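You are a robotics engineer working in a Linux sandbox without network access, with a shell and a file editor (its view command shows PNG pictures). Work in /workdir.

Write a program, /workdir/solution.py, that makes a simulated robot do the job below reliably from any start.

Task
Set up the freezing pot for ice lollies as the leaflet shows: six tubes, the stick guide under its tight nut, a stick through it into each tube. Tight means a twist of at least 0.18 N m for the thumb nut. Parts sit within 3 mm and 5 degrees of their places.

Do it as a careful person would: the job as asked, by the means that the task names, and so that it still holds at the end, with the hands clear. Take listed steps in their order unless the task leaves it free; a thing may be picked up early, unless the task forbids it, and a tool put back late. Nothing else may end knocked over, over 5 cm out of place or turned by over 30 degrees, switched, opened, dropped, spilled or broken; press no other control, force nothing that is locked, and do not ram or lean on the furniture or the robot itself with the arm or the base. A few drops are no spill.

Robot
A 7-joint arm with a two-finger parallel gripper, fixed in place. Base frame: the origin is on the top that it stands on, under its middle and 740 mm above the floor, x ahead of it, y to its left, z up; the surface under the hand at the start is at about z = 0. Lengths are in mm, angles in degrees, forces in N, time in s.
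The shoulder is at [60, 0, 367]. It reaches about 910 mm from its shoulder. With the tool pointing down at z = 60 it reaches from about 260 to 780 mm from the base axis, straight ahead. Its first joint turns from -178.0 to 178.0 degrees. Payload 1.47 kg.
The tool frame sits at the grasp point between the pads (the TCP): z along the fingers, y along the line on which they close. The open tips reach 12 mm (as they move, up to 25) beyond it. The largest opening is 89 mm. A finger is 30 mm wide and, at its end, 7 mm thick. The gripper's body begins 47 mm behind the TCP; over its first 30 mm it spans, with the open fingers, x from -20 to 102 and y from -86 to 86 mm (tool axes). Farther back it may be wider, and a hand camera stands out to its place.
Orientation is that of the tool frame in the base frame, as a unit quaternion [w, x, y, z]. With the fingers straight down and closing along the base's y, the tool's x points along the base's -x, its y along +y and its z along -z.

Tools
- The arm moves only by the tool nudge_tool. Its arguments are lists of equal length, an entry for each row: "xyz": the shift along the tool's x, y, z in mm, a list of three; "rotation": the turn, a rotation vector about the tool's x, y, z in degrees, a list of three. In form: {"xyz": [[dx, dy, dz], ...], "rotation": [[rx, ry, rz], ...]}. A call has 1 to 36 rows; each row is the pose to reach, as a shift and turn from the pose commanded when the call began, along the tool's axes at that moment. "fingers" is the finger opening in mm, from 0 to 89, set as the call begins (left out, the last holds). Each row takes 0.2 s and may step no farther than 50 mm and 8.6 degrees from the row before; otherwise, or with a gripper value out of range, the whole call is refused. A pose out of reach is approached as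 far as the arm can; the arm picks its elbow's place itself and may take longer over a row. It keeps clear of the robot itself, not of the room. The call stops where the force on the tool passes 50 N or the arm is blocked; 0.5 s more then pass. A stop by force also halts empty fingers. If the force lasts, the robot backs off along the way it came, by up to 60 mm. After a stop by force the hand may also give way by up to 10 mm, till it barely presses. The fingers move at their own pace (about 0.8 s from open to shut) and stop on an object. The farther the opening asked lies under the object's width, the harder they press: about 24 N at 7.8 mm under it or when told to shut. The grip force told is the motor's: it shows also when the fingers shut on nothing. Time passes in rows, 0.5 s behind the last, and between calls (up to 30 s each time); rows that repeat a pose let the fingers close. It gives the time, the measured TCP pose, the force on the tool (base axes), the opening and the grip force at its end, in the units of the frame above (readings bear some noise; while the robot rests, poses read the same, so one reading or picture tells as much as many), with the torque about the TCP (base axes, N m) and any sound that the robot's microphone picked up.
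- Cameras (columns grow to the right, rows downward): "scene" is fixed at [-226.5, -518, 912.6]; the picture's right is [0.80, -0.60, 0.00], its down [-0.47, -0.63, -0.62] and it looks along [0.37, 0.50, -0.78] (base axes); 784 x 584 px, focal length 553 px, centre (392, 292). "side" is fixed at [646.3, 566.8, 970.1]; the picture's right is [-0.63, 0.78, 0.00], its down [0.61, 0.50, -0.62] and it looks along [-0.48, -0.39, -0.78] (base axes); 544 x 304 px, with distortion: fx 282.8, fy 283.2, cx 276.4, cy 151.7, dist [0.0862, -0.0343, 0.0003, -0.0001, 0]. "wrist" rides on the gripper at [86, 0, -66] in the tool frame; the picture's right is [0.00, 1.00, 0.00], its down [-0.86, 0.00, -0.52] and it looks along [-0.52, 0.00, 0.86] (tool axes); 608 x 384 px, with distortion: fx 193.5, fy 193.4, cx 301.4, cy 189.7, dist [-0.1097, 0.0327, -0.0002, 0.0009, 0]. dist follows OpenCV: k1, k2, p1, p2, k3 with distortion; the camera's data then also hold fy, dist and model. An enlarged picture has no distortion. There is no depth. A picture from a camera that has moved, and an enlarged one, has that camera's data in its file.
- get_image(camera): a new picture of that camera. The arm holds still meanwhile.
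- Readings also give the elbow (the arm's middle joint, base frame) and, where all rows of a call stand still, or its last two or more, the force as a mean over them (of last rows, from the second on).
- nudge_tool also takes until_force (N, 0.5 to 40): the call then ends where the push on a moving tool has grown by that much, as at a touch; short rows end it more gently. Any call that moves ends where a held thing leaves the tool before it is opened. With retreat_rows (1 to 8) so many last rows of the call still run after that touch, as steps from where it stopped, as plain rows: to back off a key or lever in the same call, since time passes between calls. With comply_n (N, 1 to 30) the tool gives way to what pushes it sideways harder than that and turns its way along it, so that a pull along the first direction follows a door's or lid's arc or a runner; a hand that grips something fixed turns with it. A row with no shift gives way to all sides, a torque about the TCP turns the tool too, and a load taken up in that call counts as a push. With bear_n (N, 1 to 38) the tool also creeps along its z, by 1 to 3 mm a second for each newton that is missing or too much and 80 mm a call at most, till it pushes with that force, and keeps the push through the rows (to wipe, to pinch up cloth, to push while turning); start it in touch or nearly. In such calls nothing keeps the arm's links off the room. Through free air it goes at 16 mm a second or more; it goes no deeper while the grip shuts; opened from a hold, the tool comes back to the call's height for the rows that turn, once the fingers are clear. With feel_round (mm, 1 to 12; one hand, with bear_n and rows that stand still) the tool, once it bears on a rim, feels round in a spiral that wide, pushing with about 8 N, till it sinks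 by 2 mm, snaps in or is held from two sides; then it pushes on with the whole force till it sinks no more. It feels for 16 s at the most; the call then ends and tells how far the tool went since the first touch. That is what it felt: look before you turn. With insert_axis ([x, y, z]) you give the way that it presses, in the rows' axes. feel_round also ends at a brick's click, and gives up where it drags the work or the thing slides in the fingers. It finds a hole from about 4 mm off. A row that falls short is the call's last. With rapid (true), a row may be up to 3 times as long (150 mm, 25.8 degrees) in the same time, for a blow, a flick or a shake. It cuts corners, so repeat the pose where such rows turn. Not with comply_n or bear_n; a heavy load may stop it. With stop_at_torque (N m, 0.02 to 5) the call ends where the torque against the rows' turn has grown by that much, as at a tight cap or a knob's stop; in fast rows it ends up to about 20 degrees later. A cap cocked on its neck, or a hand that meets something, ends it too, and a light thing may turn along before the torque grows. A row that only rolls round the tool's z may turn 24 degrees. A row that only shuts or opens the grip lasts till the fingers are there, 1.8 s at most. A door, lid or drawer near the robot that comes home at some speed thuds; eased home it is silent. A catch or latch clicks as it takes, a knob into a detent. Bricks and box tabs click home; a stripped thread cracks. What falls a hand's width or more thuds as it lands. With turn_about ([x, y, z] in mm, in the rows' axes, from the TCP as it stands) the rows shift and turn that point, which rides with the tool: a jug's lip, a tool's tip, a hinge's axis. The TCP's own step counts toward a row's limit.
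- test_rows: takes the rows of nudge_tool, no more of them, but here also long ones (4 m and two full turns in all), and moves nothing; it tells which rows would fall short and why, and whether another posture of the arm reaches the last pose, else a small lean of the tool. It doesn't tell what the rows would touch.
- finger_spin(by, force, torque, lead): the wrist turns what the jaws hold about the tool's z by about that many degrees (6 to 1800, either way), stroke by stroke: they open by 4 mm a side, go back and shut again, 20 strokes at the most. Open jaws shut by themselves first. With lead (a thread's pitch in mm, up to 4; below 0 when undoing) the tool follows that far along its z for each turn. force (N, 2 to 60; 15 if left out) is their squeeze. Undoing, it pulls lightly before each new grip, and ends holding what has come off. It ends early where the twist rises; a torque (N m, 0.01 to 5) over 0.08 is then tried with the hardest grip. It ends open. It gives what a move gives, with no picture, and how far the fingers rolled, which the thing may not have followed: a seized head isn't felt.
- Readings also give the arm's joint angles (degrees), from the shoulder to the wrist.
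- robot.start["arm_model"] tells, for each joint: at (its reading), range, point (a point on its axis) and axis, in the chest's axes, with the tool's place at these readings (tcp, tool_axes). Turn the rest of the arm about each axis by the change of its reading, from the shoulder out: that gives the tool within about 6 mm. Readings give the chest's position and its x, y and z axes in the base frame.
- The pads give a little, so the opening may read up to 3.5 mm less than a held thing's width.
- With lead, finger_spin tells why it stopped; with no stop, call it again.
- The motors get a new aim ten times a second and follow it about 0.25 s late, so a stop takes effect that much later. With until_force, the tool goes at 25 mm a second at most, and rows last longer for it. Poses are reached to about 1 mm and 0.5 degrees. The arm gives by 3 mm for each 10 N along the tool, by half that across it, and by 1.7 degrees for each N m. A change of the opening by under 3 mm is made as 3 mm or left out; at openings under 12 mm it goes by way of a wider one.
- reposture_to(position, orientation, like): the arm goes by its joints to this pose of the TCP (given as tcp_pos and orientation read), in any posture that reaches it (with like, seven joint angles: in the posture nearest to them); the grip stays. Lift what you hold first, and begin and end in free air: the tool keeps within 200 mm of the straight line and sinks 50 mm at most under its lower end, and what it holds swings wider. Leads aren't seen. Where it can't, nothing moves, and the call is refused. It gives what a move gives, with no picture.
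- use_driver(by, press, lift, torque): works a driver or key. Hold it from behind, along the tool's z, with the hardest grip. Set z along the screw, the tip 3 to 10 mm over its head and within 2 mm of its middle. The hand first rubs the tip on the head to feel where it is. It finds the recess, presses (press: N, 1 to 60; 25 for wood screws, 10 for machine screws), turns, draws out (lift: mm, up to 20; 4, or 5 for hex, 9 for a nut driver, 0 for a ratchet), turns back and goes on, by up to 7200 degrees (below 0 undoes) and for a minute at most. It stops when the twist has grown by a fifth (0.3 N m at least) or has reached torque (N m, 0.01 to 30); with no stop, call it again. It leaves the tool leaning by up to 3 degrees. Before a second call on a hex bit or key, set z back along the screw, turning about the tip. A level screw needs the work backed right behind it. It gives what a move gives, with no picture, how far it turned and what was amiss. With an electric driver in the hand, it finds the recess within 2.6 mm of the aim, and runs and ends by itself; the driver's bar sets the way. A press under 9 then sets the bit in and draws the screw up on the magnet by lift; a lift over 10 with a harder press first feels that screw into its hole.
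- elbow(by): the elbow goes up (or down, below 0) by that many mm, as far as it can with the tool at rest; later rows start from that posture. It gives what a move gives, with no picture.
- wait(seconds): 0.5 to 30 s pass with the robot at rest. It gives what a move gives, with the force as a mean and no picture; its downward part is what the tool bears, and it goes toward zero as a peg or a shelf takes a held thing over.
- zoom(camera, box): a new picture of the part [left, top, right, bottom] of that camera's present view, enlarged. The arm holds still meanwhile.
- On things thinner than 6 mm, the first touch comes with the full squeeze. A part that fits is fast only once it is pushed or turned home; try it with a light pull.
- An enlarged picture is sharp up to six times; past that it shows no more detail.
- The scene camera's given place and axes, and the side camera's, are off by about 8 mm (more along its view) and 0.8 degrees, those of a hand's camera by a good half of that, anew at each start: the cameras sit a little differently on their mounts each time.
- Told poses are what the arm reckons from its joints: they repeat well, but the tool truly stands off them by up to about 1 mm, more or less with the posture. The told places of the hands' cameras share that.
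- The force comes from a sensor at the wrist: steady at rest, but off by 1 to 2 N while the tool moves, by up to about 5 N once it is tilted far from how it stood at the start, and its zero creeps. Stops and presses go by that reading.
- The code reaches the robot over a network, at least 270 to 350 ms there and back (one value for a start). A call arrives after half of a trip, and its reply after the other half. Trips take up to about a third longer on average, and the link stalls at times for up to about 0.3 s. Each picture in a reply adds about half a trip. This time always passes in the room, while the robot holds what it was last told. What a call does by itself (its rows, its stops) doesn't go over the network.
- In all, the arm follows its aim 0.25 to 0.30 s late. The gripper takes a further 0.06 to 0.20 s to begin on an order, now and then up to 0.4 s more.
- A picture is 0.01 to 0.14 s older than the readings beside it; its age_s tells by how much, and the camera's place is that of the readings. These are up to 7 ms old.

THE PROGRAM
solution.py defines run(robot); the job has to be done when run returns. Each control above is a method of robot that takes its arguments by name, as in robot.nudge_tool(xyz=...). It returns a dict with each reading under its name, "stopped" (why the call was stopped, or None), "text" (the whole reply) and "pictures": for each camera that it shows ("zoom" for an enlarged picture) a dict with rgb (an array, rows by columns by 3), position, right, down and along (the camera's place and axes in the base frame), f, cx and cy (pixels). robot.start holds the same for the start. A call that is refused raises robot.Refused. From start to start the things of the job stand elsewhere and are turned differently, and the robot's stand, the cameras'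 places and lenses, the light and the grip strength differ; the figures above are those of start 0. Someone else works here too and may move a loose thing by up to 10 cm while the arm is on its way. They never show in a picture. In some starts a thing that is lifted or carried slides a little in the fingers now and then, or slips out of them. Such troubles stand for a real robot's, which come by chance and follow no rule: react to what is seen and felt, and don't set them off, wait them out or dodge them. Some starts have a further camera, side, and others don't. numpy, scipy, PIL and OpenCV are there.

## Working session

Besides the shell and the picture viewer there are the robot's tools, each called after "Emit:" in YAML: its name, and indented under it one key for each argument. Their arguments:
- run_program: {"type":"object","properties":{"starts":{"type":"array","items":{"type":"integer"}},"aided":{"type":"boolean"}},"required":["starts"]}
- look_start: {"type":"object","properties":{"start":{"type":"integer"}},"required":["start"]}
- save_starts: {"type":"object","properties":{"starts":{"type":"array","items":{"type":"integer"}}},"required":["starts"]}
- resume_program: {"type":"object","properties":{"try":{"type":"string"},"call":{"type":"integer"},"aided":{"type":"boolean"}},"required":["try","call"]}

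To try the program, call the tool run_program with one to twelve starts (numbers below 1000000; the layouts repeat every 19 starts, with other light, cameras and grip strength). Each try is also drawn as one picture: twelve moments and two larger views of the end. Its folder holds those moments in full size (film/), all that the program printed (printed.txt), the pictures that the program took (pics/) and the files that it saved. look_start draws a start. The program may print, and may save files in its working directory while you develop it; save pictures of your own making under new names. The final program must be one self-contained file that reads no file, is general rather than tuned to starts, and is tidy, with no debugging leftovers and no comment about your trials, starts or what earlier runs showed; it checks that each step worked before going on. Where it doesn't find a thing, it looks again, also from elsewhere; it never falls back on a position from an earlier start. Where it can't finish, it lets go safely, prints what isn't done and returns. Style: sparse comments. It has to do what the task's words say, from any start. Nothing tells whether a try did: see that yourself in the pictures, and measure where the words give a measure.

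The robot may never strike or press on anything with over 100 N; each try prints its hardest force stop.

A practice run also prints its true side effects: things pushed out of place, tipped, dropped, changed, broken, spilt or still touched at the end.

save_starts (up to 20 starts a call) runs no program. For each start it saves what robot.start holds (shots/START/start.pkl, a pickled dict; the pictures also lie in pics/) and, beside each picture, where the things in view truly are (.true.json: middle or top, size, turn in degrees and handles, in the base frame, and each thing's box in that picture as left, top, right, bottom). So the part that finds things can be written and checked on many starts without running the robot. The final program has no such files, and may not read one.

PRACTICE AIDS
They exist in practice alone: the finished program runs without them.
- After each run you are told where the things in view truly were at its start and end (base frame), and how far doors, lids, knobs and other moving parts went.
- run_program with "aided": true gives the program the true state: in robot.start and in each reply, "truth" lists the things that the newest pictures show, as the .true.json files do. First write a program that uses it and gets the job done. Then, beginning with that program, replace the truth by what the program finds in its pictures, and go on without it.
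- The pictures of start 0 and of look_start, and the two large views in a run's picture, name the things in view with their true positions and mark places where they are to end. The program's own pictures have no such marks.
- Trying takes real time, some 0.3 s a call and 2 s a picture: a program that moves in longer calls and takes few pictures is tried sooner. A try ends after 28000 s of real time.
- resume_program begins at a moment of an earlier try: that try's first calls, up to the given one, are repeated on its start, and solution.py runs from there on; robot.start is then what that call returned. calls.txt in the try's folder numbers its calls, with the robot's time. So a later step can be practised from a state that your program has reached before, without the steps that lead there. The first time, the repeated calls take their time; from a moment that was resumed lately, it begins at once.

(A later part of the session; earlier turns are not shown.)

Emit:
run_program:
  starts: [200,201,202,203,204,205,206,207,208,209]

```text
start 200: the program ran to its end; ended at 814 s after 393 calls; force stops 0; side effects: none; picture: runs/052_start200/film.png
truly, at the start (base frame, mm): freezing pot middle [520.0, 47.0, 56.0], turned 31.0 degrees; lolly tube middle [625.0, 230.0, 38.0], turned 24.0 degrees; lolly tube middle [593.0, 326.0, 38.0], turned 152.0 degrees; lolly tube middle [704.0, 158.0, 38.0], turned 62.0 degrees; lolly tube middle [660.0, 436.0, 38.0], turned -55.0 degrees; lolly tube middle [373.0, 283.0, 38.0], turned 42.0 degrees; lolly tube middle [769.0, 121.0, 38.0], turned -72.0 degrees; stick guide middle [265.0, -9.0, 6.0], turned -148.0 degrees; bamboo stick middle [258.0, -212.0, 68.0], turned -109.0 degrees; bamboo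 stick middle [244.0, -254.0, 68.0], turned -109.0 degrees; bamboo stick middle [301.0, -227.0, 68.0], turned -109.0 degrees; bamboo stick middle [286.0, -268.0, 68.0], turned -109.0 degrees; bamboo stick middle [343.0, -242.0, 68.0], turned -109.0 degrees; bamboo stick middle [329.0, -283.0, 68.0], turned -109.0 degrees; thumb nut middle [394.0, 155.0, 7.0], turned 39.0 degrees; tube block middle [735.0, 340.0, 16.0], turned -135.0 degrees
truly, at the end (base frame, mm): freezing pot middle [521.0, 47.0, 56.0], turned 31.0 degrees; lolly tube middle [473.0, 19.0, 46.0], turned 9.0 degrees; lolly tube middle [570.0, 19.0, 46.0], turned 130.0 degrees; lolly tube middle [473.0, 74.0, 46.0], turned 58.0 degrees; lolly tube middle [570.0, 75.0, 46.0], turned -59.0 degrees; lolly tube middle [521.0, 102.0, 46.0], turned 48.0 degrees; lolly tube middle [522.0, -9.0, 46.0], turned -56.0 degrees; stick guide middle [521.0, 46.0, 91.0], turned -150.0 degrees; bamboo stick middle [520.0, -10.0, 72.0], turned -85.0 degrees; bamboo stick middle [569.0, 74.0, 72.0], turned -53.0 degrees; bamboo stick middle [471.0, 74.0, 72.0], turned -65.0 degrees; bamboo stick middle [569.0, 18.0, 72.0], turned -53.0 degrees; bamboo stick middle [472.0, 18.0, 72.0], turned -65.0 degrees; bamboo stick middle [520.0, 102.0, 72.0], turned -66.0 degrees; thumb nut middle [521.0, 47.0, 104.0], turned 19.0 degrees; leaflet middle [778.0, -96.0, 133.0], turned -139.0 degrees
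Done.

start 201: the program ran to its end; ended at 814 s after 397 calls; force stops 0; side effects: none; picture: runs/052_start201/film.png
truly, at the start (base frame, mm): freezing pot middle [373.0, -18.0, 56.0], turned -134.0 degrees; lolly tube middle [677.0, -41.0, 38.0], turned 140.0 degrees; lolly tube middle [373.0, 346.0, 38.0], turned 9.0 degrees; lolly tube middle [536.0, 337.0, 38.0], turned 31.0 degrees; lolly tube middle [550.0, -16.0, 38.0], turned -48.0 degrees; lolly tube middle [528.0, 409.0, 38.0], turned -140.0 degrees; lolly tube middle [461.0, 128.0, 38.0], turned 141.0 degrees; stick guide middle [268.0, -235.0, 6.0], turned -134.0 degrees; bamboo stick middle [123.0, -248.0, 68.0], turned -141.0 degrees; bamboo stick middle [88.0, -276.0, 68.0], turned -141.0 degrees; bamboo stick middle [151.0, -283.0, 68.0], turned -141.0 degrees; bamboo stick middle [117.0, -311.0, 68.0], turned -141.0 degrees; bamboo stick middle [179.0, -318.0, 68.0], turned -141.0 degrees; bamboo stick middle [145.0, -346.0, 68.0], turned -141.0 degrees; thumb nut middle [352.0, 225.0, 7.0], turned -174.0 degrees; leaflet middle [486.0, -314.0, 133.0], turned -129.0 degrees
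truly, at the end (base frame, mm): freezing pot middle [373.0, -18.0, 56.0], turned -134.0 degrees; lolly tube middle [358.0, 36.0, 46.0], turned 95.0 degrees; lolly tube middle [389.0, -72.0, 46.0], turned -75.0 degrees; lolly tube middle [412.0, 22.0, 46.0], turned 17.0 degrees; lolly tube middle [334.0, -59.0, 46.0], turned -30.0 degrees; lolly tube middle [428.0, -32.0, 46.0], turned 177.0 degrees; lolly tube middle [319.0, -5.0, 46.0], turned 130.0 degrees; stick guide middle [373.0, -18.0, 91.0], turned -135.0 degrees; bamboo stick middle [318.0, -4.0, 72.0], turned -74.0 degrees; bamboo stick middle [388.0, -72.0, 72.0], turned -84.0 degrees; bamboo stick middle [333.0, -58.0, 72.0], turned -94.0 degrees; bamboo stick middle [413.0, 21.0, 72.0], turned -65.0 degrees; bamboo stick middle [358.0, 36.0, 72.0], turned -77.0 degrees; bamboo stick middle [427.0, -32.0, 72.0], turned -75.0 degrees; thumb nut middle [373.0, -18.0, 104.0], turned 147.0 degrees; leaflet middle [486.0, -314.0, 133.0], turned -129.0 degrees
Done.

start 202: the program ran to its end; ended at 812 s after 386 calls; force stops 0; side effects: none; picture: runs/052_start202/film.png
truly, at the start (base frame, mm): freezing pot middle [422.0, 37.0, 56.0], turned -92.0 degrees; lolly tube middle [401.0, 398.0, 38.0], turned -168.0 degrees; lolly tube middle [394.0, 171.0, 38.0], turned 142.0 degrees; lolly tube middle [461.0, 219.0, 38.0], turned -145.0 degrees; lolly tube middle [228.0, 43.0, 38.0], turned -28.0 degrees; lolly tube middle [208.0, 194.0, 38.0], turned -27.0 degrees; lolly tube middle [136.0, 438.0, 38.0], turned -29.0 degrees; stick guide middle [337.0, -191.0, 6.0], turned 135.0 degrees; bamboo stick middle [204.0, -320.0, 68.0], turned -113.0 degrees; bamboo stick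 middle [187.0, -361.0, 68.0], turned -113.0 degrees; bamboo stick middle [246.0, -338.0, 68.0], turned -113.0 degrees; bamboo stick middle [229.0, -378.0, 68.0], turned -113.0 degrees; bamboo stick middle [287.0, -355.0, 68.0], turned -113.0 degrees; bamboo stick middle [270.0, -396.0, 68.0], turned -113.0 degrees; thumb nut middle [13.0, 290.0, 7.0], turned 162.0 degrees; tube block middle [280.0, 360.0, 16.0], turned -90.0 degrees
truly, at the end (base frame, mm): freezing pot middle [423.0, 37.0, 56.0], turned -92.0 degrees; lolly tube middle [470.0, 7.0, 46.0], turned 146.0 degrees; lolly tube middle [373.0, 11.0, 46.0], turned 128.0 degrees; lolly tube middle [376.0, 67.0, 46.0], turned -167.0 degrees; lolly tube middle [420.0, -20.0, 46.0], turned -73.0 degrees; lolly tube middle [426.0, 93.0, 46.0], turned -31.0 degrees; lolly tube middle [473.0, 63.0, 46.0], turned -103.0 degrees; stick guide middle [423.0, 37.0, 91.0], turned 147.0 degrees; bamboo stick middle [420.0, -19.0, 72.0], turned -66.0 degrees; bamboo stick middle [473.0, 62.0, 72.0], turned -37.0 degrees; bamboo stick middle [372.0, 11.0, 72.0], turned -45.0 degrees; bamboo stick middle [425.0, 93.0, 72.0], turned -44.0 degrees; bamboo stick middle [376.0, 67.0, 72.0], turned -58.0 degrees; bamboo stick middle [470.0, 6.0, 72.0], turned -46.0 degrees; thumb nut middle [423.0, 37.0, 104.0], turned 103.0 degrees; leaflet middle [666.0, 85.0, 133.0], turned -89.0 degrees
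Done.

start 203: the program ran to its end; ended at 1624 s after 799 calls; force stops 0; side effects: none; picture: runs/052_start203/film.png
truly, at the start (base frame, mm): freezing pot middle [319.0, 189.0, 56.0], turned 167.0 degrees; lolly tube middle [393.0, 555.0, 38.0], turned -163.0 degrees; lolly tube middle [142.0, 482.0, 38.0], turned -113.0 degrees; lolly tube middle [84.0, 606.0, 38.0], turned 153.0 degrees; lolly tube middle [419.0, 408.0, 38.0], turned -29.0 degrees; lolly tube middle [287.0, 404.0, 38.0], turned 52.0 degrees; lolly tube middle [156.0, 342.0, 38.0], turned 37.0 degrees; stick guide middle [465.0, -43.0, 6.0], turned -116.0 degrees; bamboo stick middle [203.0, -116.0, 68.0], turned -80.0 degrees; bamboo stick middle [210.0, -160.0, 68.0], turned -80.0 degrees; bamboo stick middle [247.0, -109.0, 68.0], turned -80.0 degrees; bamboo stick middle [254.0, -152.0, 68.0], turned -80.0 degrees; bamboo stick middle [291.0, -101.0, 68.0], turned -80.0 degrees; bamboo stick middle [299.0, -144.0, 68.0], turned -80.0 degrees; thumb nut middle [378.0, 630.0, 7.0], turned -144.0 degrees; leaflet middle [581.0, 310.0, 133.0], turned -93.0 degrees
truly, at the end (base frame, mm): freezing pot middle [319.0, 189.0, 56.0], turned 166.0 degrees; lolly tube middle [372.0, 176.0, 46.0], turned 152.0 degrees; lolly tube middle [303.0, 243.0, 46.0], turned -117.0 degrees; lolly tube middle [358.0, 230.0, 46.0], turned 49.0 degrees; lolly tube middle [334.0, 136.0, 46.0], turned 0.0 degrees; lolly tube middle [280.0, 149.0, 46.0], turned 25.0 degrees; lolly tube middle [263.0, 203.0, 46.0], turned -18.0 degrees; stick guide middle [319.0, 189.0, 91.0], turned -74.0 degrees; bamboo stick middle [501.0, -93.0, 3.0], turned 78.0 degrees; bamboo stick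 middle [210.0, -159.0, 68.0], turned -80.0 degrees; bamboo stick middle [263.0, 202.0, 72.0], turned -13.0 degrees; bamboo stick middle [254.0, -151.0, 68.0], turned -80.0 degrees; bamboo stick middle [279.0, 148.0, 72.0], turned -24.0 degrees; bamboo stick middle [299.0, -144.0, 68.0], turned -80.0 degrees; thumb nut middle [319.0, 189.0, 104.0], turned -141.0 degrees; stick block middle [251.0, -130.0, 19.0], turned -80.0 degrees
Trouble: a move did not arrive (stopped in row 5: the held thing left the tool; the commanded pose is now the measured one)
Trouble: the held thing left the tool; the commanded pose is now the measured one
Trouble: there is no room to put the fallen stick down
Trouble: there is no room to put the fallen stick down
Trouble: there is no room to put the fallen stick down
Trouble: there is no room to put the fallen stick down
Trouble: there is no room to put the fallen stick down
Trouble: there is no room to put the fallen stick down
Trouble: there is no room to put the fallen stick down
Trouble: there is no room to put the fallen stick down
Trouble: there is no room to put the fallen stick down
Not done: put a stick in (4x)

start 204: the program ran to its end; ended at 863 s after 413 calls; force stops 0; side effects: none; picture: runs/052_start204/film.png
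truly, at the start (base frame, mm): freezing pot middle [260.0, 80.0, 56.0], turned 142.0 degrees; lolly tube middle [372.0, 355.0, 38.0], turned 8.0 degrees; lolly tube middle [710.0, 330.0, 38.0], turned 157.0 degrees; lolly tube middle [525.0, 95.0, 38.0], turned 168.0 degrees; lolly tube middle [470.0, 115.0, 38.0], turned -153.0 degrees; lolly tube middle [427.0, 21.0, 38.0], turned -180.0 degrees; lolly tube middle [290.0, -101.0, 38.0], turned 83.0 degrees; stick guide middle [210.0, -208.0, 6.0], turned -123.0 degrees; bamboo stick middle [47.0, -328.0, 68.0], turned -121.0 degrees; bamboo stick middle [24.0, -366.0, 68.0], turned -121.0 degrees; bamboo stick middle [85.0, -352.0, 68.0], turned -121.0 degrees; bamboo stick middle [62.0, -389.0, 68.0], turned -121.0 degrees; bamboo stick middle [124.0, -375.0, 68.0], turned -121.0 degrees; bamboo stick middle [101.0, -413.0, 68.0], turned -121.0 degrees; thumb nut middle [394.0, -85.0, 7.0], turned 157.0 degrees; leaflet middle [484.0, -291.0, 133.0], turned -129.0 degrees
truly, at the end (base frame, mm): freezing pot middle [261.0, 80.0, 56.0], turned 142.0 degrees; lolly tube middle [305.0, 45.0, 46.0], turned -42.0 degrees; lolly tube middle [312.0, 100.0, 46.0], turned 150.0 degrees; lolly tube middle [268.0, 134.0, 46.0], turned -154.0 degrees; lolly tube middle [253.0, 24.0, 46.0], turned -42.0 degrees; lolly tube middle [209.0, 59.0, 46.0], turned -115.0 degrees; lolly tube middle [217.0, 113.0, 46.0], turned 85.0 degrees; stick guide middle [261.0, 79.0, 91.0], turned -39.0 degrees; bamboo stick middle [208.0, 58.0, 72.0], turned -10.0 degrees; bamboo stick middle [305.0, 44.0, 72.0], turned 6.0 degrees; bamboo stick middle [217.0, 115.0, 72.0], turned -120.0 degrees; bamboo stick middle [269.0, 135.0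, 72.0], turned -20.0 degrees; bamboo stick middle [252.0, 23.0, 72.0], turned -160.0 degrees; bamboo stick middle [312.0, 99.0, 72.0], turned -23.0 degrees; thumb nut middle [261.0, 80.0, 104.0], turned 180.0 degrees; tube block middle [559.0, 233.0, 16.0], turned -135.0 degrees
Done.

start 205: the program ran to its end; ended at 818 s after 402 calls; force stops 0; side effects: none; picture: runs/052_start205/film.png
truly, at the start (base frame, mm): freezing pot middle [269.0, 185.0, 56.0], turned -86.0 degrees; lolly tube middle [305.0, 407.0, 38.0], turned 40.0 degrees; lolly tube middle [206.0, 374.0, 38.0], turned 174.0 degrees; lolly tube middle [260.0, 323.0, 38.0], turned -11.0 degrees; lolly tube middle [114.0, 443.0, 38.0], turned 115.0 degrees; lolly tube middle [412.0, 434.0, 38.0], turned 116.0 degrees; lolly tube middle [103.0, 637.0, 38.0], turned 145.0 degrees; stick guide middle [189.0, -33.0, 6.0], turned -88.0 degrees; bamboo stick middle [203.0, -201.0, 68.0], turned -63.0 degrees; bamboo stick middle [223.0, -240.0, 68.0], turned -63.0 degrees; bamboo stick middle [243.0, -180.0, 68.0], turned -63.0 degrees; bamboo stick middle [263.0, -219.0, 68.0], turned -63.0 degrees; bamboo stick middle [283.0, -160.0, 68.0], turned -63.0 degrees; bamboo stick middle [303.0, -199.0, 68.0], turned -63.0 degrees; thumb nut middle [133.0, 360.0, 7.0], turned 65.0 degrees; stick block middle [253.0, -200.0, 19.0], turned -63.0 degrees
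truly, at the end (base frame, mm): freezing pot middle [270.0, 185.0, 56.0], turned -86.0 degrees; lolly tube middle [220.0, 209.0, 46.0], turned -15.0 degrees; lolly tube middle [273.0, 128.0, 46.0], turned 166.0 degrees; lolly tube middle [223.0, 154.0, 46.0], turned -33.0 degrees; lolly tube middle [265.0, 240.0, 46.0], turned 97.0 degrees; lolly tube middle [321.0, 160.0, 46.0], turned 68.0 degrees; lolly tube middle [317.0, 216.0, 46.0], turned 107.0 degrees; stick guide middle [270.0, 184.0, 91.0], turned -26.0 degrees; bamboo stick middle [321.0, 160.0, 72.0], turned 9.0 degrees; bamboo stick middle [316.0, 215.0, 72.0], turned 27.0 degrees; bamboo stick middle [274.0, 128.0, 72.0], turned 0.0 degrees; bamboo stick middle [265.0, 239.0, 72.0], turned 22.0 degrees; bamboo stick middle [222.0, 153.0, 72.0], turned 8.0 degrees; bamboo stick middle [220.0, 209.0, 72.0], turned 22.0 degrees; thumb nut middle [270.0, 185.0, 104.0], turned 21.0 degrees; leaflet middle [587.0, 298.0, 133.0], turned -94.0 degrees
Done.

start 206: the program ran to its end; ended at 1108 s after 538 calls; force stops 0; side effects: none; picture: runs/052_start206/film.png
truly, at the start (base frame, mm): freezing pot middle [482.0, -74.0, 56.0], turned -142.0 degrees; lolly tube middle [578.0, 417.0, 38.0], turned -49.0 degrees; lolly tube middle [414.0, 159.0, 38.0], turned -171.0 degrees; lolly tube middle [762.0, 73.0, 38.0], turned -51.0 degrees; lolly tube middle [353.0, 8.0, 38.0], turned -21.0 degrees; lolly tube middle [758.0, 202.0, 38.0], turned -15.0 degrees; lolly tube middle [577.0, 164.0, 38.0], turned -61.0 degrees; stick guide middle [309.0, -219.0, 6.0], turned -125.0 degrees; bamboo stick middle [86.0, -170.0, 68.0], turned -157.0 degrees; bamboo stick middle [45.0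, -187.0, 68.0], turned -157.0 degrees; bamboo stick middle [103.0, -211.0, 68.0], turned -157.0 degrees; bamboo stick middle [62.0, -228.0, 68.0], turned -157.0 degrees; bamboo stick middle [120.0, -253.0, 68.0], turned -157.0 degrees; bamboo stick middle [80.0, -270.0, 68.0], turned -157.0 degrees; thumb nut middle [302.0, 166.0, 7.0], turned 24.0 degrees; leaflet middle [587.0, -310.0, 133.0], turned -130.0 degrees
truly, at the end (base frame, mm): freezing pot middle [483.0, -74.0, 56.0], turned -142.0 degrees; lolly tube middle [490.0, -130.0, 46.0], turned -139.0 degrees; lolly tube middle [431.0, -53.0, 46.0], turned 150.0 degrees; lolly tube middle [476.0, -19.0, 46.0], turned -110.0 degrees; lolly tube middle [527.0, -40.0, 46.0], turned 115.0 degrees; lolly tube middle [535.0, -95.0, 46.0], turned 5.0 degrees; lolly tube middle [438.0, -107.0, 46.0], turned -63.0 degrees; stick guide middle [483.0, -74.0, 91.0], turned -143.0 degrees; bamboo stick middle [475.0, -19.0, 72.0], turned -87.0 degrees; bamboo stick middle [534.0, -96.0, 72.0], turned -81.0 degrees; bamboo stick middle [430.0, -52.0, 72.0], turned -86.0 degrees; bamboo stick middle [489.0, -130.0, 72.0], turned -99.0 degrees; bamboo stick middle [437.0, -108.0, 72.0], turned -97.0 degrees; bamboo stick middle [527.0, -41.0, 72.0], turned -88.0 degrees; thumb nut middle [483.0, -74.0, 104.0], turned -25.0 degrees; leaflet middle [587.0, -310.0, 133.0], turned -130.0 degrees
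Trouble: a move did not arrive (stopped in row 5: the held thing left the tool; the commanded pose is now the measured one)
Trouble: the held thing left the tool; the commanded pose is now the measured one
Done.

start 207: the program ran to its end; ended at 970 s after 473 calls; force stops 0; side effects: none; picture: runs/052_start207/film.png
truly, at the start (base frame, mm): freezing pot middle [318.0, 133.0, 56.0], turned -65.0 degrees; lolly tube middle [353.0, 340.0, 38.0], turned 153.0 degrees; lolly tube middle [461.0, 305.0, 38.0], turned -92.0 degrees; lolly tube middle [237.0, 313.0, 38.0], turned 86.0 degrees; lolly tube middle [383.0, 398.0, 38.0], turned 14.0 degrees; lolly tube middle [115.0, 429.0, 38.0], turned -106.0 degrees; lolly tube middle [107.0, 478.0, 38.0], turned 82.0 degrees; stick guide middle [348.0, -100.0, 6.0], turned -11.0 degrees; bamboo stick middle [265.0, -263.0, 68.0], turned -124.0 degrees; bamboo stick middle [240.0, -299.0, 68.0], turned -124.0 degrees; bamboo stick middle [302.0, -288.0, 68.0], turned -124.0 degrees; bamboo stick middle [278.0, -325.0, 68.0], turned -124.0 degrees; bamboo stick middle [340.0, -314.0, 68.0], turned -124.0 degrees; bamboo stick middle [315.0, -350.0, 68.0], turned -124.0 degrees; thumb nut middle [172.0, -41.0, 7.0], turned -37.0 degrees; stick block middle [290.0, -307.0, 19.0], turned -124.0 degrees
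truly, at the end (base frame, mm): freezing pot middle [318.0, 134.0, 56.0], turned -65.0 degrees; lolly tube middle [263.0, 139.0, 46.0], turned 132.0 degrees; lolly tube middle [342.0, 83.0, 46.0], turned -80.0 degrees; lolly tube middle [286.0, 88.0, 46.0], turned 52.0 degrees; lolly tube middle [295.0, 185.0, 46.0], turned 43.0 degrees; lolly tube middle [373.0, 129.0, 46.0], turned -160.0 degrees; lolly tube middle [350.0, 180.0, 46.0], turned 51.0 degrees; stick guide middle [319.0, 134.0, 91.0], turned -5.0 degrees; bamboo stick middle [287.0, 88.0, 72.0], turned -47.0 degrees; bamboo stick middle [341.0, 84.0, 72.0], turned 82.0 degrees; bamboo stick middle [263.0, 139.0, 72.0], turned -47.0 degrees; bamboo stick middle [374.0, 129.0, 72.0], turned -47.0 degrees; bamboo stick middle [294.0, 186.0, 72.0], turned -46.0 degrees; bamboo stick middle [350.0, 180.0, 72.0], turned -46.0 degrees; thumb nut middle [318.0, 134.0, 104.0], turned -5.0 degrees; leaflet middle [624.0, 219.0, 133.0], turned -82.0 degrees
Trouble: the held thing left the tool; the commanded pose is now the measured one
Done.

start 208: the program ran to its end; ended at 810 s after 387 calls; force stops 0; side effects: none; picture: runs/052_start208/film.png
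truly, at the start (base frame, mm): freezing pot middle [402.0, 38.0, 56.0], turned -63.0 degrees; lolly tube middle [546.0, 280.0, 38.0], turned -6.0 degrees; lolly tube middle [617.0, -36.0, 38.0], turned 100.0 degrees; lolly tube middle [384.0, 250.0, 38.0], turned -149.0 degrees; lolly tube middle [563.0, 112.0, 38.0], turned 106.0 degrees; lolly tube middle [536.0, -121.0, 38.0], turned 2.0 degrees; lolly tube middle [460.0, 325.0, 38.0], turned 46.0 degrees; stick guide middle [352.0, -246.0, 6.0], turned 155.0 degrees; bamboo stick middle [192.0, -263.0, 68.0], turned -150.0 degrees; bamboo stick middle [154.0, -285.0, 68.0], turned -150.0 degrees; bamboo stick middle [215.0, -301.0, 68.0], turned -150.0 degrees; bamboo stick middle [177.0, -324.0, 68.0], turned -150.0 degrees; bamboo stick middle [238.0, -340.0, 68.0], turned -150.0 degrees; bamboo stick middle [200.0, -362.0, 68.0], turned -150.0 degrees; thumb nut middle [499.0, -75.0, 7.0], turned -49.0 degrees; tube block middle [665.0, 269.0, 16.0], turned -135.0 degrees
truly, at the end (base frame, mm): freezing pot middle [402.0, 38.0, 56.0], turned -63.0 degrees; lolly tube middle [433.0, 84.0, 46.0], turned -9.0 degrees; lolly tube middle [428.0, -12.0, 46.0], turned 75.0 degrees; lolly tube middle [372.0, -9.0, 46.0], turned -154.0 degrees; lolly tube middle [346.0, 41.0, 46.0], turned 103.0 degrees; lolly tube middle [377.0, 88.0, 46.0], turned -21.0 degrees; lolly tube middle [458.0, 35.0, 46.0], turned 13.0 degrees; stick guide middle [402.0, 38.0, 91.0], turned 178.0 degrees; bamboo stick middle [345.0, 40.0, 72.0], turned -83.0 degrees; bamboo stick middle [375.0, 88.0, 72.0], turned -72.0 degrees; bamboo stick middle [372.0, -9.0, 72.0], turned -103.0 degrees; bamboo stick middle [432.0, 85.0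, 72.0], turned -72.0 degrees; bamboo stick middle [427.0, -13.0, 72.0], turned -103.0 degrees; bamboo stick middle [457.0, 35.0, 72.0], turned -73.0 degrees; thumb nut middle [402.0, 38.0, 104.0], turned -29.0 degrees; tube block middle [665.0, 269.0, 16.0], turned -135.0 degrees
Done.

start 209: the program ran to its end; ended at 1308 s after 683 calls; force stops 0; side effects: none; picture: runs/052_start209/film.png
truly, at the start (base frame, mm): freezing pot middle [393.0, 31.0, 56.0], turned 169.0 degrees; lolly tube middle [499.0, 285.0, 38.0], turned -112.0 degrees; lolly tube middle [215.0, 125.0, 38.0], turned 127.0 degrees; lolly tube middle [168.0, 536.0, 38.0], turned 52.0 degrees; lolly tube middle [292.0, 226.0, 38.0], turned -58.0 degrees; lolly tube middle [104.0, 332.0, 13.0], turned 80.0 degrees; lolly tube middle [347.0, 198.0, 38.0], turned 94.0 degrees; stick guide middle [424.0, -226.0, 6.0], turned 90.0 degrees; bamboo stick middle [211.0, -402.0, 68.0], turned -96.0 degrees; bamboo stick middle [207.0, -446.0, 68.0], turned -96.0 degrees; bamboo stick middle [256.0, -407.0, 68.0], turned -96.0 degrees; bamboo stick middle [252.0, -450.0, 68.0], turned -96.0 degrees; bamboo stick middle [301.0, -411.0, 68.0], turned -96.0 degrees; bamboo stick middle [297.0, -455.0, 68.0], turned -96.0 degrees; thumb nut middle [180.0, -27.0, 7.0], turned -96.0 degrees; leaflet middle [642.0, 126.0, 133.0], turned -90.0 degrees
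truly, at the end (base frame, mm): freezing pot middle [393.0, 31.0, 56.0], turned 169.0 degrees; lolly tube middle [375.0, 84.0, 46.0], turned -107.0 degrees; lolly tube middle [338.0, 41.0, 46.0], turned 93.0 degrees; lolly tube middle [411.0, -22.0, 46.0], turned -60.0 degrees; lolly tube middle [357.0, -12.0, 46.0], turned -92.0 degrees; lolly tube middle [449.0, 21.0, 46.0], turned 77.0 degrees; lolly tube middle [430.0, 73.0, 46.0], turned 12.0 degrees; stick guide middle [393.0, 30.0, 91.0], turned 109.0 degrees; bamboo stick middle [375.0, 83.0, 72.0], turned -10.0 degrees; bamboo stick middle [447.0, 19.0, 72.0], turned -15.0 degrees; bamboo stick middle [357.0, -11.0, 72.0], turned -53.0 degrees; bamboo stick middle [429.0, 73.0, 72.0], turned -35.0 degrees; bamboo stick middle [338.0, 41.0, 72.0], turned -40.0 degrees; bamboo stick middle [411.0, -22.0, 72.0], turned -55.0 degrees; thumb nut middle [393.0, 31.0, 104.0], turned -75.0 degrees; leaflet middle [642.0, 126.0, 133.0], turned -90.0 degrees
Trouble: a move did not arrive (stopped in row 6: the held thing left the tool; the commanded pose is now the measured one)
Trouble: a move did not arrive (stopped in row 4: the held thing left the tool; the commanded pose is now the measured one)
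Trouble: the fingers missed the fallen tube
Trouble: the arm has left its way
Trouble: a move did not arrive (stopped in row 4: the held thing left the tool; the commanded pose is now the measured one)
Done.
```

```bash
cd /workdir && ls runs/052_start203 && cat runs/052_start203/printed.txt | head -60 && wc -l runs/052_start203/calls.txt && cat src/f_steps.py
```

```text
calls.txt
film
film.png
pics
printed.txt
solution.py
Trouble: a move did not arrive (stopped in row 5: the held thing left the tool; the commanded pose is now the measured one)
Trouble: the held thing left the tool; the commanded pose is now the measured one
Trouble: there is no room to put the fallen stick down
Trouble: there is no room to put the fallen stick down
Trouble: there is no room to put the fallen stick down
Trouble: there is no room to put the fallen stick down
Trouble: there is no room to put the fallen stick down
Trouble: there is no room to put the fallen stick down
Trouble: there is no room to put the fallen stick down
Trouble: there is no room to put the fallen stick down
Trouble: there is no room to put the fallen stick down
Not done: put a stick in (4x)
799 runs/052_start203/calls.txt


class Job(Worker):
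    """Handles the parts, step by step."""

    def failures(self, xy):
        """The grasps that have come to nothing near this place."""
        return [old for old in self.tried if np.linalg.norm(xy - old[:2]) < 20]

    def plan(self, thing, options=grasps):
        """The best grasp of the first group that has a possible one, or None."""
        boxes = self.boxes(thing)

        def rate(grasp):
            q = grasp.pose
            failures = sum(abs(wrap(q[3] - old[3])) < 35 and q[4] == old[4] for old in self.failures(q[:2]))
            shifts = np.unique(np.linspace(np.zeros(3), grasp.way_out, 8), axis=0)
            scores = [merit(moved(q, shift), GRIPS[grasp.grip][0], boxes) for shift in shifts]
            if None in scores or failures > 1:
                return None
            return min(scores) - abs(wrap(q[3] - self.arm.at[3])) / 90 - 6 * failures

        return next((grasp for group in options(thing) for grasp in ranked(group, rate)), None)

    def hover(self, thing, options):
        """Goes over a thing and measures it until the best grasp lies right below; gives that grasp."""
        arm, grasp = self.arm, self.plan(thing, options)
        for _ in range(3):
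            if not grasp:
                break
            if arm.width > GRIPS[grasp.grip][0] + 3:
                arm.grip(GRIPS[grasp.grip][0])
            self.tried.append(grasp.pose)
            self.travel(moved(grasp.pose, HOVER * UP))
            self.look_at(thing)
            self.tried.pop()
            grasp = thing in self.things and self.plan(thing, options)
            if grasp:
                change = moved(grasp.pose, HOVER * UP) - arm.at
                if np.linalg.norm(change[:3]) < 20 and abs(wrap(change[3:])).max() < 12:
                    return grasp
        raise NoGrasp(f'the hand cannot get at the {thing.kind}')

    def check_nut(self, nut, q):
        """Pinches the air over a nut's grasp; a nut caught that way stands on its edge and is pushed over."""
        arm, boxes = self.arm, self.boxes(nut)
        arm.feel(moved(q, 15 * UP), 6, 5)
        if not arm.grip(0) and arm.width < 3:
            return arm.grip(GRIPS['nut'][0])
        if abs(arm.width - HEIGHT['nut']) < 3:
            arm.grip(27)
            arm.move(moved(q, 20 * UP))
            ends = [moved(q, np.r_[28 * unit(q[3] + side), 0]) for side in (90, -90)]
            arm.feel(moved(max(ends, key=lambda end: merit(end, 27, boxes) or 0), 20 * UP))
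        raise Trouble('the nut stood on its edge')

    def pick(self, thing, options=grasps):
        arm, grasp = self.arm, self.hover(thing, options)
        wide, width, depth = GRIPS[grasp.grip]
        self.tried.append(grasp.pose)
        arm.move(moved(grasp.pose, HOVER * UP), fingers=wide)
        above = moved(grasp.pose, (depth + 22) * UP)
        arm.move(above, 10)
        goal = arm.corrected(above) - above + grasp.pose
        if thing.kind == 'nut' and thing.doubtful:
            self.check_nut(thing, goal)
        if grasp.grip in ('fallen stick', 'propped stick'):  # so thin that the fingertips have to be on what it lies on
            arm.feel(moved(goal, -10 * UP), 2.5, 1.5)
        else:
            arm.feel(goal, 6, 5)
        if arm.at[2] > grasp.pose[2] + 3:
            raise Trouble(f'the fingers met something on the way to the {thing.kind}')
        arm.grip(0)
        if abs(arm.width - width) > 2.5:
            arm.grip(wide)
            raise Trouble(f'the fingers missed the {thing.kind}')
        grasp.hold.foot += (grasp.pose[2] - arm.at[2]) * UP @ frame(grasp.pose)
        if any(grasp.way_out) and any(arm.feel(moved(arm.aim, shift), 8, 5) for shift in (grasp.way_out, 45 * UP)):
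            raise Trouble(f'the {thing.kind} is caught')
        self.tried.pop()
        self.things.remove(thing)
        self.hold = grasp.hold
        self.in_block -= thing.kind == 'stick'
        arm.move(moved(arm.aim, HOVER * UP), 15)

    def let_go(self):
        arm = self.arm
        arm.grip(min(89, arm.width + 13))
        self.hold = None
        arm.move(moved(arm.aim, HOVER * UP), 20)

    def best_yaw(self, hold, xy, z, yaws, fold=FOLD):
        """The tool's yaw that leaves most room for setting a part down at this place, or None."""
        boxes = self.boxes()

        def rate(yaw):
            score = merit(hold.tool_pose(xy, z, yaw), min(89, hold.width + 13), boxes, max(HOVER, CARRY_Z - z), fold)
            return None if score is None else score - abs(wrap(yaw - self.arm.at[3])) / 180

        return next(iter(ranked(yaws, rate)), None)

    def place_of(self, hole):
        return self.pot.xy if hole is None else self.holes()[hole]

    def distance_of(self, hole):
        return polar(self.place_of(hole))[1]

    def way_in(self, hold):
        """A free hole (None for the post) and the tool's yaw for fitting a part held this way, or None."""
        taken = dict(tube=self.tubes, stick=self.sticks).get(hold.kind)
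        yaws = polar(self.pot.xy)[0] + np.arange(-160, 161, 20)
        if hold.kind == 'guide':
            yaws = self.pot.yaw - hold.turn + np.arange(6) * 60
        for hole in [None] if taken is None else sorted(set(range(6)) - taken, key=self.distance_of):
            yaw = self.best_yaw(hold, self.place_of(hole), SEAT[hold.kind], yaws, TIGHT_FOLD if hole is None else FOLD)
            if yaw is not None:
                return hole, yaw
        return None

    def fitting_grasps(self, thing):
        """The groups of grasps from which a part can be fitted, first those for the cramped holes near the stand."""
        def rate(group):
            hold = group[0].hold
            way = group[0].grip != 'eye' and not (thing.kind == 'nut' and hold.tilt) and self.way_in(hold)
            return -self.distance_of(way[0]) if way else None

        return ranked(grasps(thing), rate)

    def free_spots(self, radius):
        """Clear places on the table that the hand reaches well, the roomiest first."""
        boxes = self.boxes()
        places = [AXIS + r * unit(azimuth) for r in range(300, 560, 30) for azimuth in range(-100, 101, 4)]

        def rate(xy):
            free = min(clearance(np.array([[*xy, 0, radius]]), boxes), self.inside_table(xy) - radius)
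            return None if free < 20 else min(free, 110) - np.linalg.norm(xy - self.arm.at[:2]) / 30

        return ranked(places, rate)

    def put_down(self, suits=lambda thing: True):
        """Sets what is held on a clear place, a lying part in line with the arm; gives it as a thing."""
        hold, arm = self.hold, self.arm
        for xy in self.free_spots(CLOSE_LOOKS[hold.kind][1]):
            turns = np.array([0, 180]) - hold.turn if hold.kind.startswith('fallen') else np.arange(-120, 121, 30)
            yaw = self.best_yaw(hold, xy, 0, polar(xy)[0] + turns)
            if yaw is not None and suits(Thing(hold.kind, xy, yaw + hold.turn)):
                break
        else:
            raise Trouble(f'there is no room to put the {hold.kind} down')
        self.travel(hold.tool_pose(xy, HOVER, yaw))
        arm.move(hold.tool_pose(xy, 20, yaw), 10)
        arm.feel(hold.tool_pose(xy, -4, yaw), 3, 2)
        self.things.append(Thing(hold.kind, xy, yaw + hold.turn))
        self.let_go()
        return self.things[-1]

    def lay_stick_down(self):
        """Leans a held stick over as far as the hand can and lets it go with its foot on the table."""
        hold, arm, boxes = self.hold, self.arm, self.boxes()
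        for xy, tilt in product(self.free_spots(70)[:30], (65, 50) if hold.tilt < 30 else (0,)):
            azimuth = polar(xy)[0]
            leaning = Hold('stick', hold.foot, tilt)
            foot = xy + 60 * unit(azimuth) * np.sign(tilt - hold.tilt)
            if merit(leaning.tool_pose(foot, 3, azimuth), 20, boxes) is not None:
                self.travel(leaning.tool_pose(foot, HOVER + 60, azimuth))
                arm.move(leaning.tool_pose(foot, 30, azimuth), 10)
                arm.feel(leaning.tool_pose(foot, 0, azimuth), 2, 2)
                return self.let_go()
        raise Trouble('there is no room to lay the stick down')

    def open_end(self, tube):
        """The heading of a lying tube's open end, which is the darker one when looked into."""
        light = {}
        for heading in tube.yaw, tube.yaw + 180:
            end = np.r_[tube.point(38 * np.cos(np.radians(heading - tube.yaw)), 0), 13]
            for turn in 0, 45, -45, 90, -90:
                q = pose(end[:2] + 120 * unit(heading) - 86 * unit(heading + turn), 130, heading + turn)
                joints = posture(q)
                if joints is not None and min(room(joints, self.arm.width, self.boxes())) > 15:
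                    self.travel(q)
                    view = self.zoom_on(tube.xy, 55, 0, 26)
                    disc = end + grid((0, 0), 5, 1) @ np.array([[*unit(heading + 90), 0], UP])
                    discs = (disc + np.r_[shift * unit(heading), 0] for shift in range(-6, 7, 2))
                    light[heading] = min(np.mean(view.sample(view.colour, points)[..., 2]) for points in discs)
                    break
        log('ends', light)
        if len(light) < 2 or not np.ptp(list(light.values())) > .4:
            raise Trouble('the open end of a lying tube cannot be made out')
        return min(light, key=light.get)

    def raise_up(self, thing):
        """Takes a lying tube or stick so that it hangs upright from the fingers."""
        def options(laid):
            return (group for group in raising_grasps(laid) if group[0].hold.tilt in tilts)

        def can_be_raised(laid):
            return all(self.plan(Thing(laid.kind, laid.xy, laid.yaw + turn), options) for turn in (0, 180))

        self.pick(thing)
        holds = [grasp.hold for grasp, in raising_grasps(Thing(self.hold.kind, thing.xy))]
        tilts = {hold.tilt for hold in holds if hold.kind == 'tube' or self.way_in(hold)}
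        thing = self.put_down(can_be_raised)
        if thing.kind == 'fallen tube':
            self.look_at(thing)
            thing.yaw = self.open_end(thing)
        self.pick(thing, options)

    def take(self, kind):
        """Gets a part into the fingers in a way that lets it be fitted, by way of the table if need be."""
        def rank(thing):
            return len(self.failures(thing.xy)), np.linalg.norm(thing.xy - self.pot.xy)

        def first(kind, options):
            return next((thing for thing in sorted(self.all_of(kind), key=rank) if self.plan(thing, options)), None)

        if not (self.all_of('propped ' + kind) or self.fitting_grasps(Thing(kind, self.pot.xy))):
            raise Trouble(f'the hand cannot bring a {kind} to its place')
        for _ in range(8):
            with suppress(NoGrasp):
                if kind == 'stick' and (thing := first('propped stick', grasps) or first('fallen stick', grasps)):
                    self.raise_up(thing)
                elif thing := first('propped ' + kind, grasps):
                    self.raise_up(thing)
                    self.put_down()
                elif thing := first(kind, self.fitting_grasps):
                    self.pick(thing, self.fitting_grasps)
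                elif kind != 'stick' and (thing := first(kind, grasps)):
                    self.pick(thing)
                    self.put_down()
                elif thing := first('fallen ' + kind, grasps):
                    self.raise_up(thing)
                    self.put_down()
            if self.hold:
                return
            if not thing:
                break
        self.phantoms += self.all_of(kind, 'fallen ' + kind)
        raise Trouble(f'no {kind} was found that the hand can get at')

    def insert(self, kind, entry):
        """Takes a part and lowers it past the entry height to its seat in the pot; gives the hole."""
        self.take(kind)
        arm, hold, seat = self.arm, self.hold, SEAT[kind]

        def choose():
            way = self.way_in(hold)
            if not way:
                raise Trouble(f'the {kind} cannot be brought to its place')
            return way

        def gap():
            return (arm.at[:3] + frame(arm.at) @ hold.foot)[2] - seat

        for _ in range(3):
            hole, yaw = choose()
            for _ in range(2):
                self.look_at_pot(yaw)
                hole, yaw = choose()
                if abs(wrap(yaw - arm.at[3])) < 15:
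                    break
            xy = self.place_of(hole)
            self.travel(hold.tool_pose(xy, CARRY_Z, yaw))
            log(self.zoom_on(xy, 30, entry - 15, entry + 60).wide)
            above = hold.tool_pose(xy, entry + 20, yaw)
            arm.move(above, 10)
            goal = hold.tool_pose(xy, seat - 5, yaw) + arm.corrected(above) - above
            touched = arm.feel(goal, 3.5, 1.5 if entry - seat < 30 else 4)
            log('insert', kind, hole, xy, round(gap(), 1), touched)
            if gap() > min(10, (entry - seat) / 5):
                arm.search()
                log('searched', round(gap(), 1))
            if touched and gap() < min(20, (entry - seat) / 2):
                self.let_go()
                return hole
            arm.move(moved(arm.aim, (CARRY_Z - seat - gap()) * UP), 20)
        raise Trouble(f'the {kind} does not go into its place')

    def fit_tube(self):
        hole = self.insert('tube', SEAT['tube'] + HEIGHT['tube'])
        self.look_at_pot(self.arm.at[3])
        if hole not in self.tubes:
            raise Trouble('a tube is not in its hole')

    def fit_guide(self):
        self.insert('guide', STUD_TOP)
        self.look_at_pot(self.arm.at[3])
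        if not self.guide_on:
            raise Trouble('the guide is not on the post')

    def fit_nut(self):
        self.insert('nut', STUD_TOP)
        self.nut_on, self.tight = True, False
        self.look_at_pot(self.arm.at[3])
        if not self.nut_on:
            raise Trouble('the nut is not on the stud')

    def fit_stick(self):
        hole = self.insert('stick', STUD_TOP)
        self.look_at_pot(self.arm.at[3])
        if hole not in self.sticks:
            raise Trouble('a stick is not in its tube')

    def turn(self, angle, step, **options):
        """Turns the hand clockwise, going down with the thread; tells whether the torque stopped it."""
        arm, count = self.arm, int(abs(angle) / step) + 1
        change = np.array([0, 0, -PITCH * max(angle, 0) / 360, -angle, 0, 0])
        stopped = arm.rows([arm.aim + change * (i + 1) / count for i in range(count)], **options)
        if stopped and 'torque' not in stopped:
            raise Trouble(stopped)
        return bool(stopped)

    def turning_range(self):
        """The yaw at which a stroke on the nut begins, and how far it may go."""
        boxes, azimuth = self.boxes(), polar(self.pot.xy)[0]
        for stroke, middle in product((160, 100, 40), (0, 20, -20, 40, -40, 60, -60, 90, -90, 120, -120)):
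            yaws = azimuth + middle + np.arange(stroke / 2, -stroke / 2 - 21, -20)
            if all(merit(pose(self.pot.xy, NUT_GRIP_Z, yaw), 46, boxes, 50, TIGHT_FOLD) is not None for yaw in yaws):
                return yaws[0], stroke
        raise Trouble('there is no room to turn the nut')

    def wring(self, zero):
        """Turns on in small steps until the twist is enough; gives the most that it came to."""
        twists = [0]
        while len(twists) < 16 and max(twists) < TIGHT:
            self.turn(1.4, 1.5)
            twists.append(self.arm.reply['wrist_torque'][2] - zero)
        return max(twists)

    def nut_is_down(self):
        """Feels the height of the nut with the shut fingers."""
        arm, level = self.arm, STUD_TOP + fingertips(0)
        arm.grip(0)
        arm.move(pose(self.pot.xy, level + 14, arm.aim[3]), 10)
        arm.feel(pose(self.pot.xy, level - 4, arm.aim[3]), 3, 2)
        height = arm.at[2] - level
        log('nut height', height)
        arm.move(moved(arm.aim, 50 * UP), 20)
        return height < 2.5

    def tighten_nut(self):
        arm = self.arm
        first, stroke = self.turning_range()
        self.travel(pose(self.pot.xy, NUT_GRIP_Z + 50, first))
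        arm.grip(46)
        if arm.feel(pose(self.pot.xy, NUT_GRIP_Z, first), 6, 5):
            raise Trouble('the fingers met something on the way to the nut')
        twists = []
        for _ in range(3400 // stroke):
            zero = arm.reply['wrist_torque'][2]
            arm.grip(0)
            if abs(arm.width - GRIPS['nut'][1]) > 2.5:
                raise Trouble('the fingers missed the nut')
            twists.append(self.wring(zero) if self.turn(stroke, 8, stop_at_torque=.12) else 0)
            arm.grip(46)
            # A weak grip may slide round before the full twist is reached.
            tight = twists[-1] >= TIGHT or sum(twist > TIGHT_ENOUGH for twist in twists) > 2
            if tight:
                break
            arm.move(pose(self.pot.xy, NUT_GRIP_Z, arm.aim[3]))
            self.turn(-((first - arm.aim[3]) % 360), 20)
        log('tight', twists)
        arm.move(moved(arm.aim, 40 * UP), 20)
        self.tight = tight and self.nut_is_down()
        self.look_at_pot(arm.at[3])
        if not self.tight:
            raise Trouble('the nut does not tighten')

    def left_to_do(self):
        steps = [(6 - len(self.tubes), self.fit_tube, 'put a tube into the pot'),
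                 (not self.guide_on, self.fit_guide, 'put the stick guide on'),
                 (not self.nut_on, self.fit_nut, 'put the nut on'),
                 (not self.tight, self.tighten_nut, 'tighten the nut'),
                 (6 - len(self.sticks), self.fit_stick, 'put a stick in')]
        return [(step, words) for count, step, words in steps for _ in range(count)]

    def back_off(self):
        """Gets the hand empty and clear of the work."""
        arm = self.arm
        if 'left the tool' in (arm.reply['stopped'] or '') or arm.width < 3:
            self.hold = None
        if not self.hold:
            arm.grip(min(89, arm.width + 13))
        arm.rows(arm.line(moved(arm.aim, np.clip(260 - arm.aim[2], 0, 120) * UP), 20))
        azimuth, radius = polar(arm.aim)
        if radius < 330 and arm.aim[2] > 230:
            arm.rows(arm.line(moved(arm.aim, np.r_[(330 - radius) * unit(azimuth), 0]), 20))
        if self.hold:
            self.lay_stick_down() if self.hold.kind == 'stick' else self.put_down()

    def work(self):
        """Does the steps in order; after a trouble it backs off and looks the table over again."""
        fewest, troubles = len(self.left_to_do()), 0
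        while troubles < 10:
            try:
                self.back_off()
                self.survey()
                while self.left_to_do():
                    self.left_to_do()[0][0]()
                    if len(self.left_to_do()) < fewest:
                        fewest, troubles = len(self.left_to_do()), 0
                return
            except Exception as trouble:
                print('Trouble:', trouble)
                log(__import__('traceback').format_exc() * (not isinstance(trouble, Trouble)))
                troubles += 1

    def leave(self):
        for _ in range(3):
            try:
                return self.back_off()
            except (Trouble, self.robot.Refused) as trouble:
                print('Trouble:', trouble)
        self.arm.feel(moved(self.arm.aim, -self.arm.aim[2] * UP), 3)
        self.arm.grip(89)
        self.arm.rows(self.arm.line(moved(self.arm.aim, HOVER * UP), 20))


def run(robot):
    job = Job(robot)
    job.work()
    job.leave()
    undone = Counter(words for _, words in job.left_to_do())
    print('Not done: ' + ', '.join(f'{words} ({count}x)' for words, count in undone.items()) if undone else 'Done.')
```

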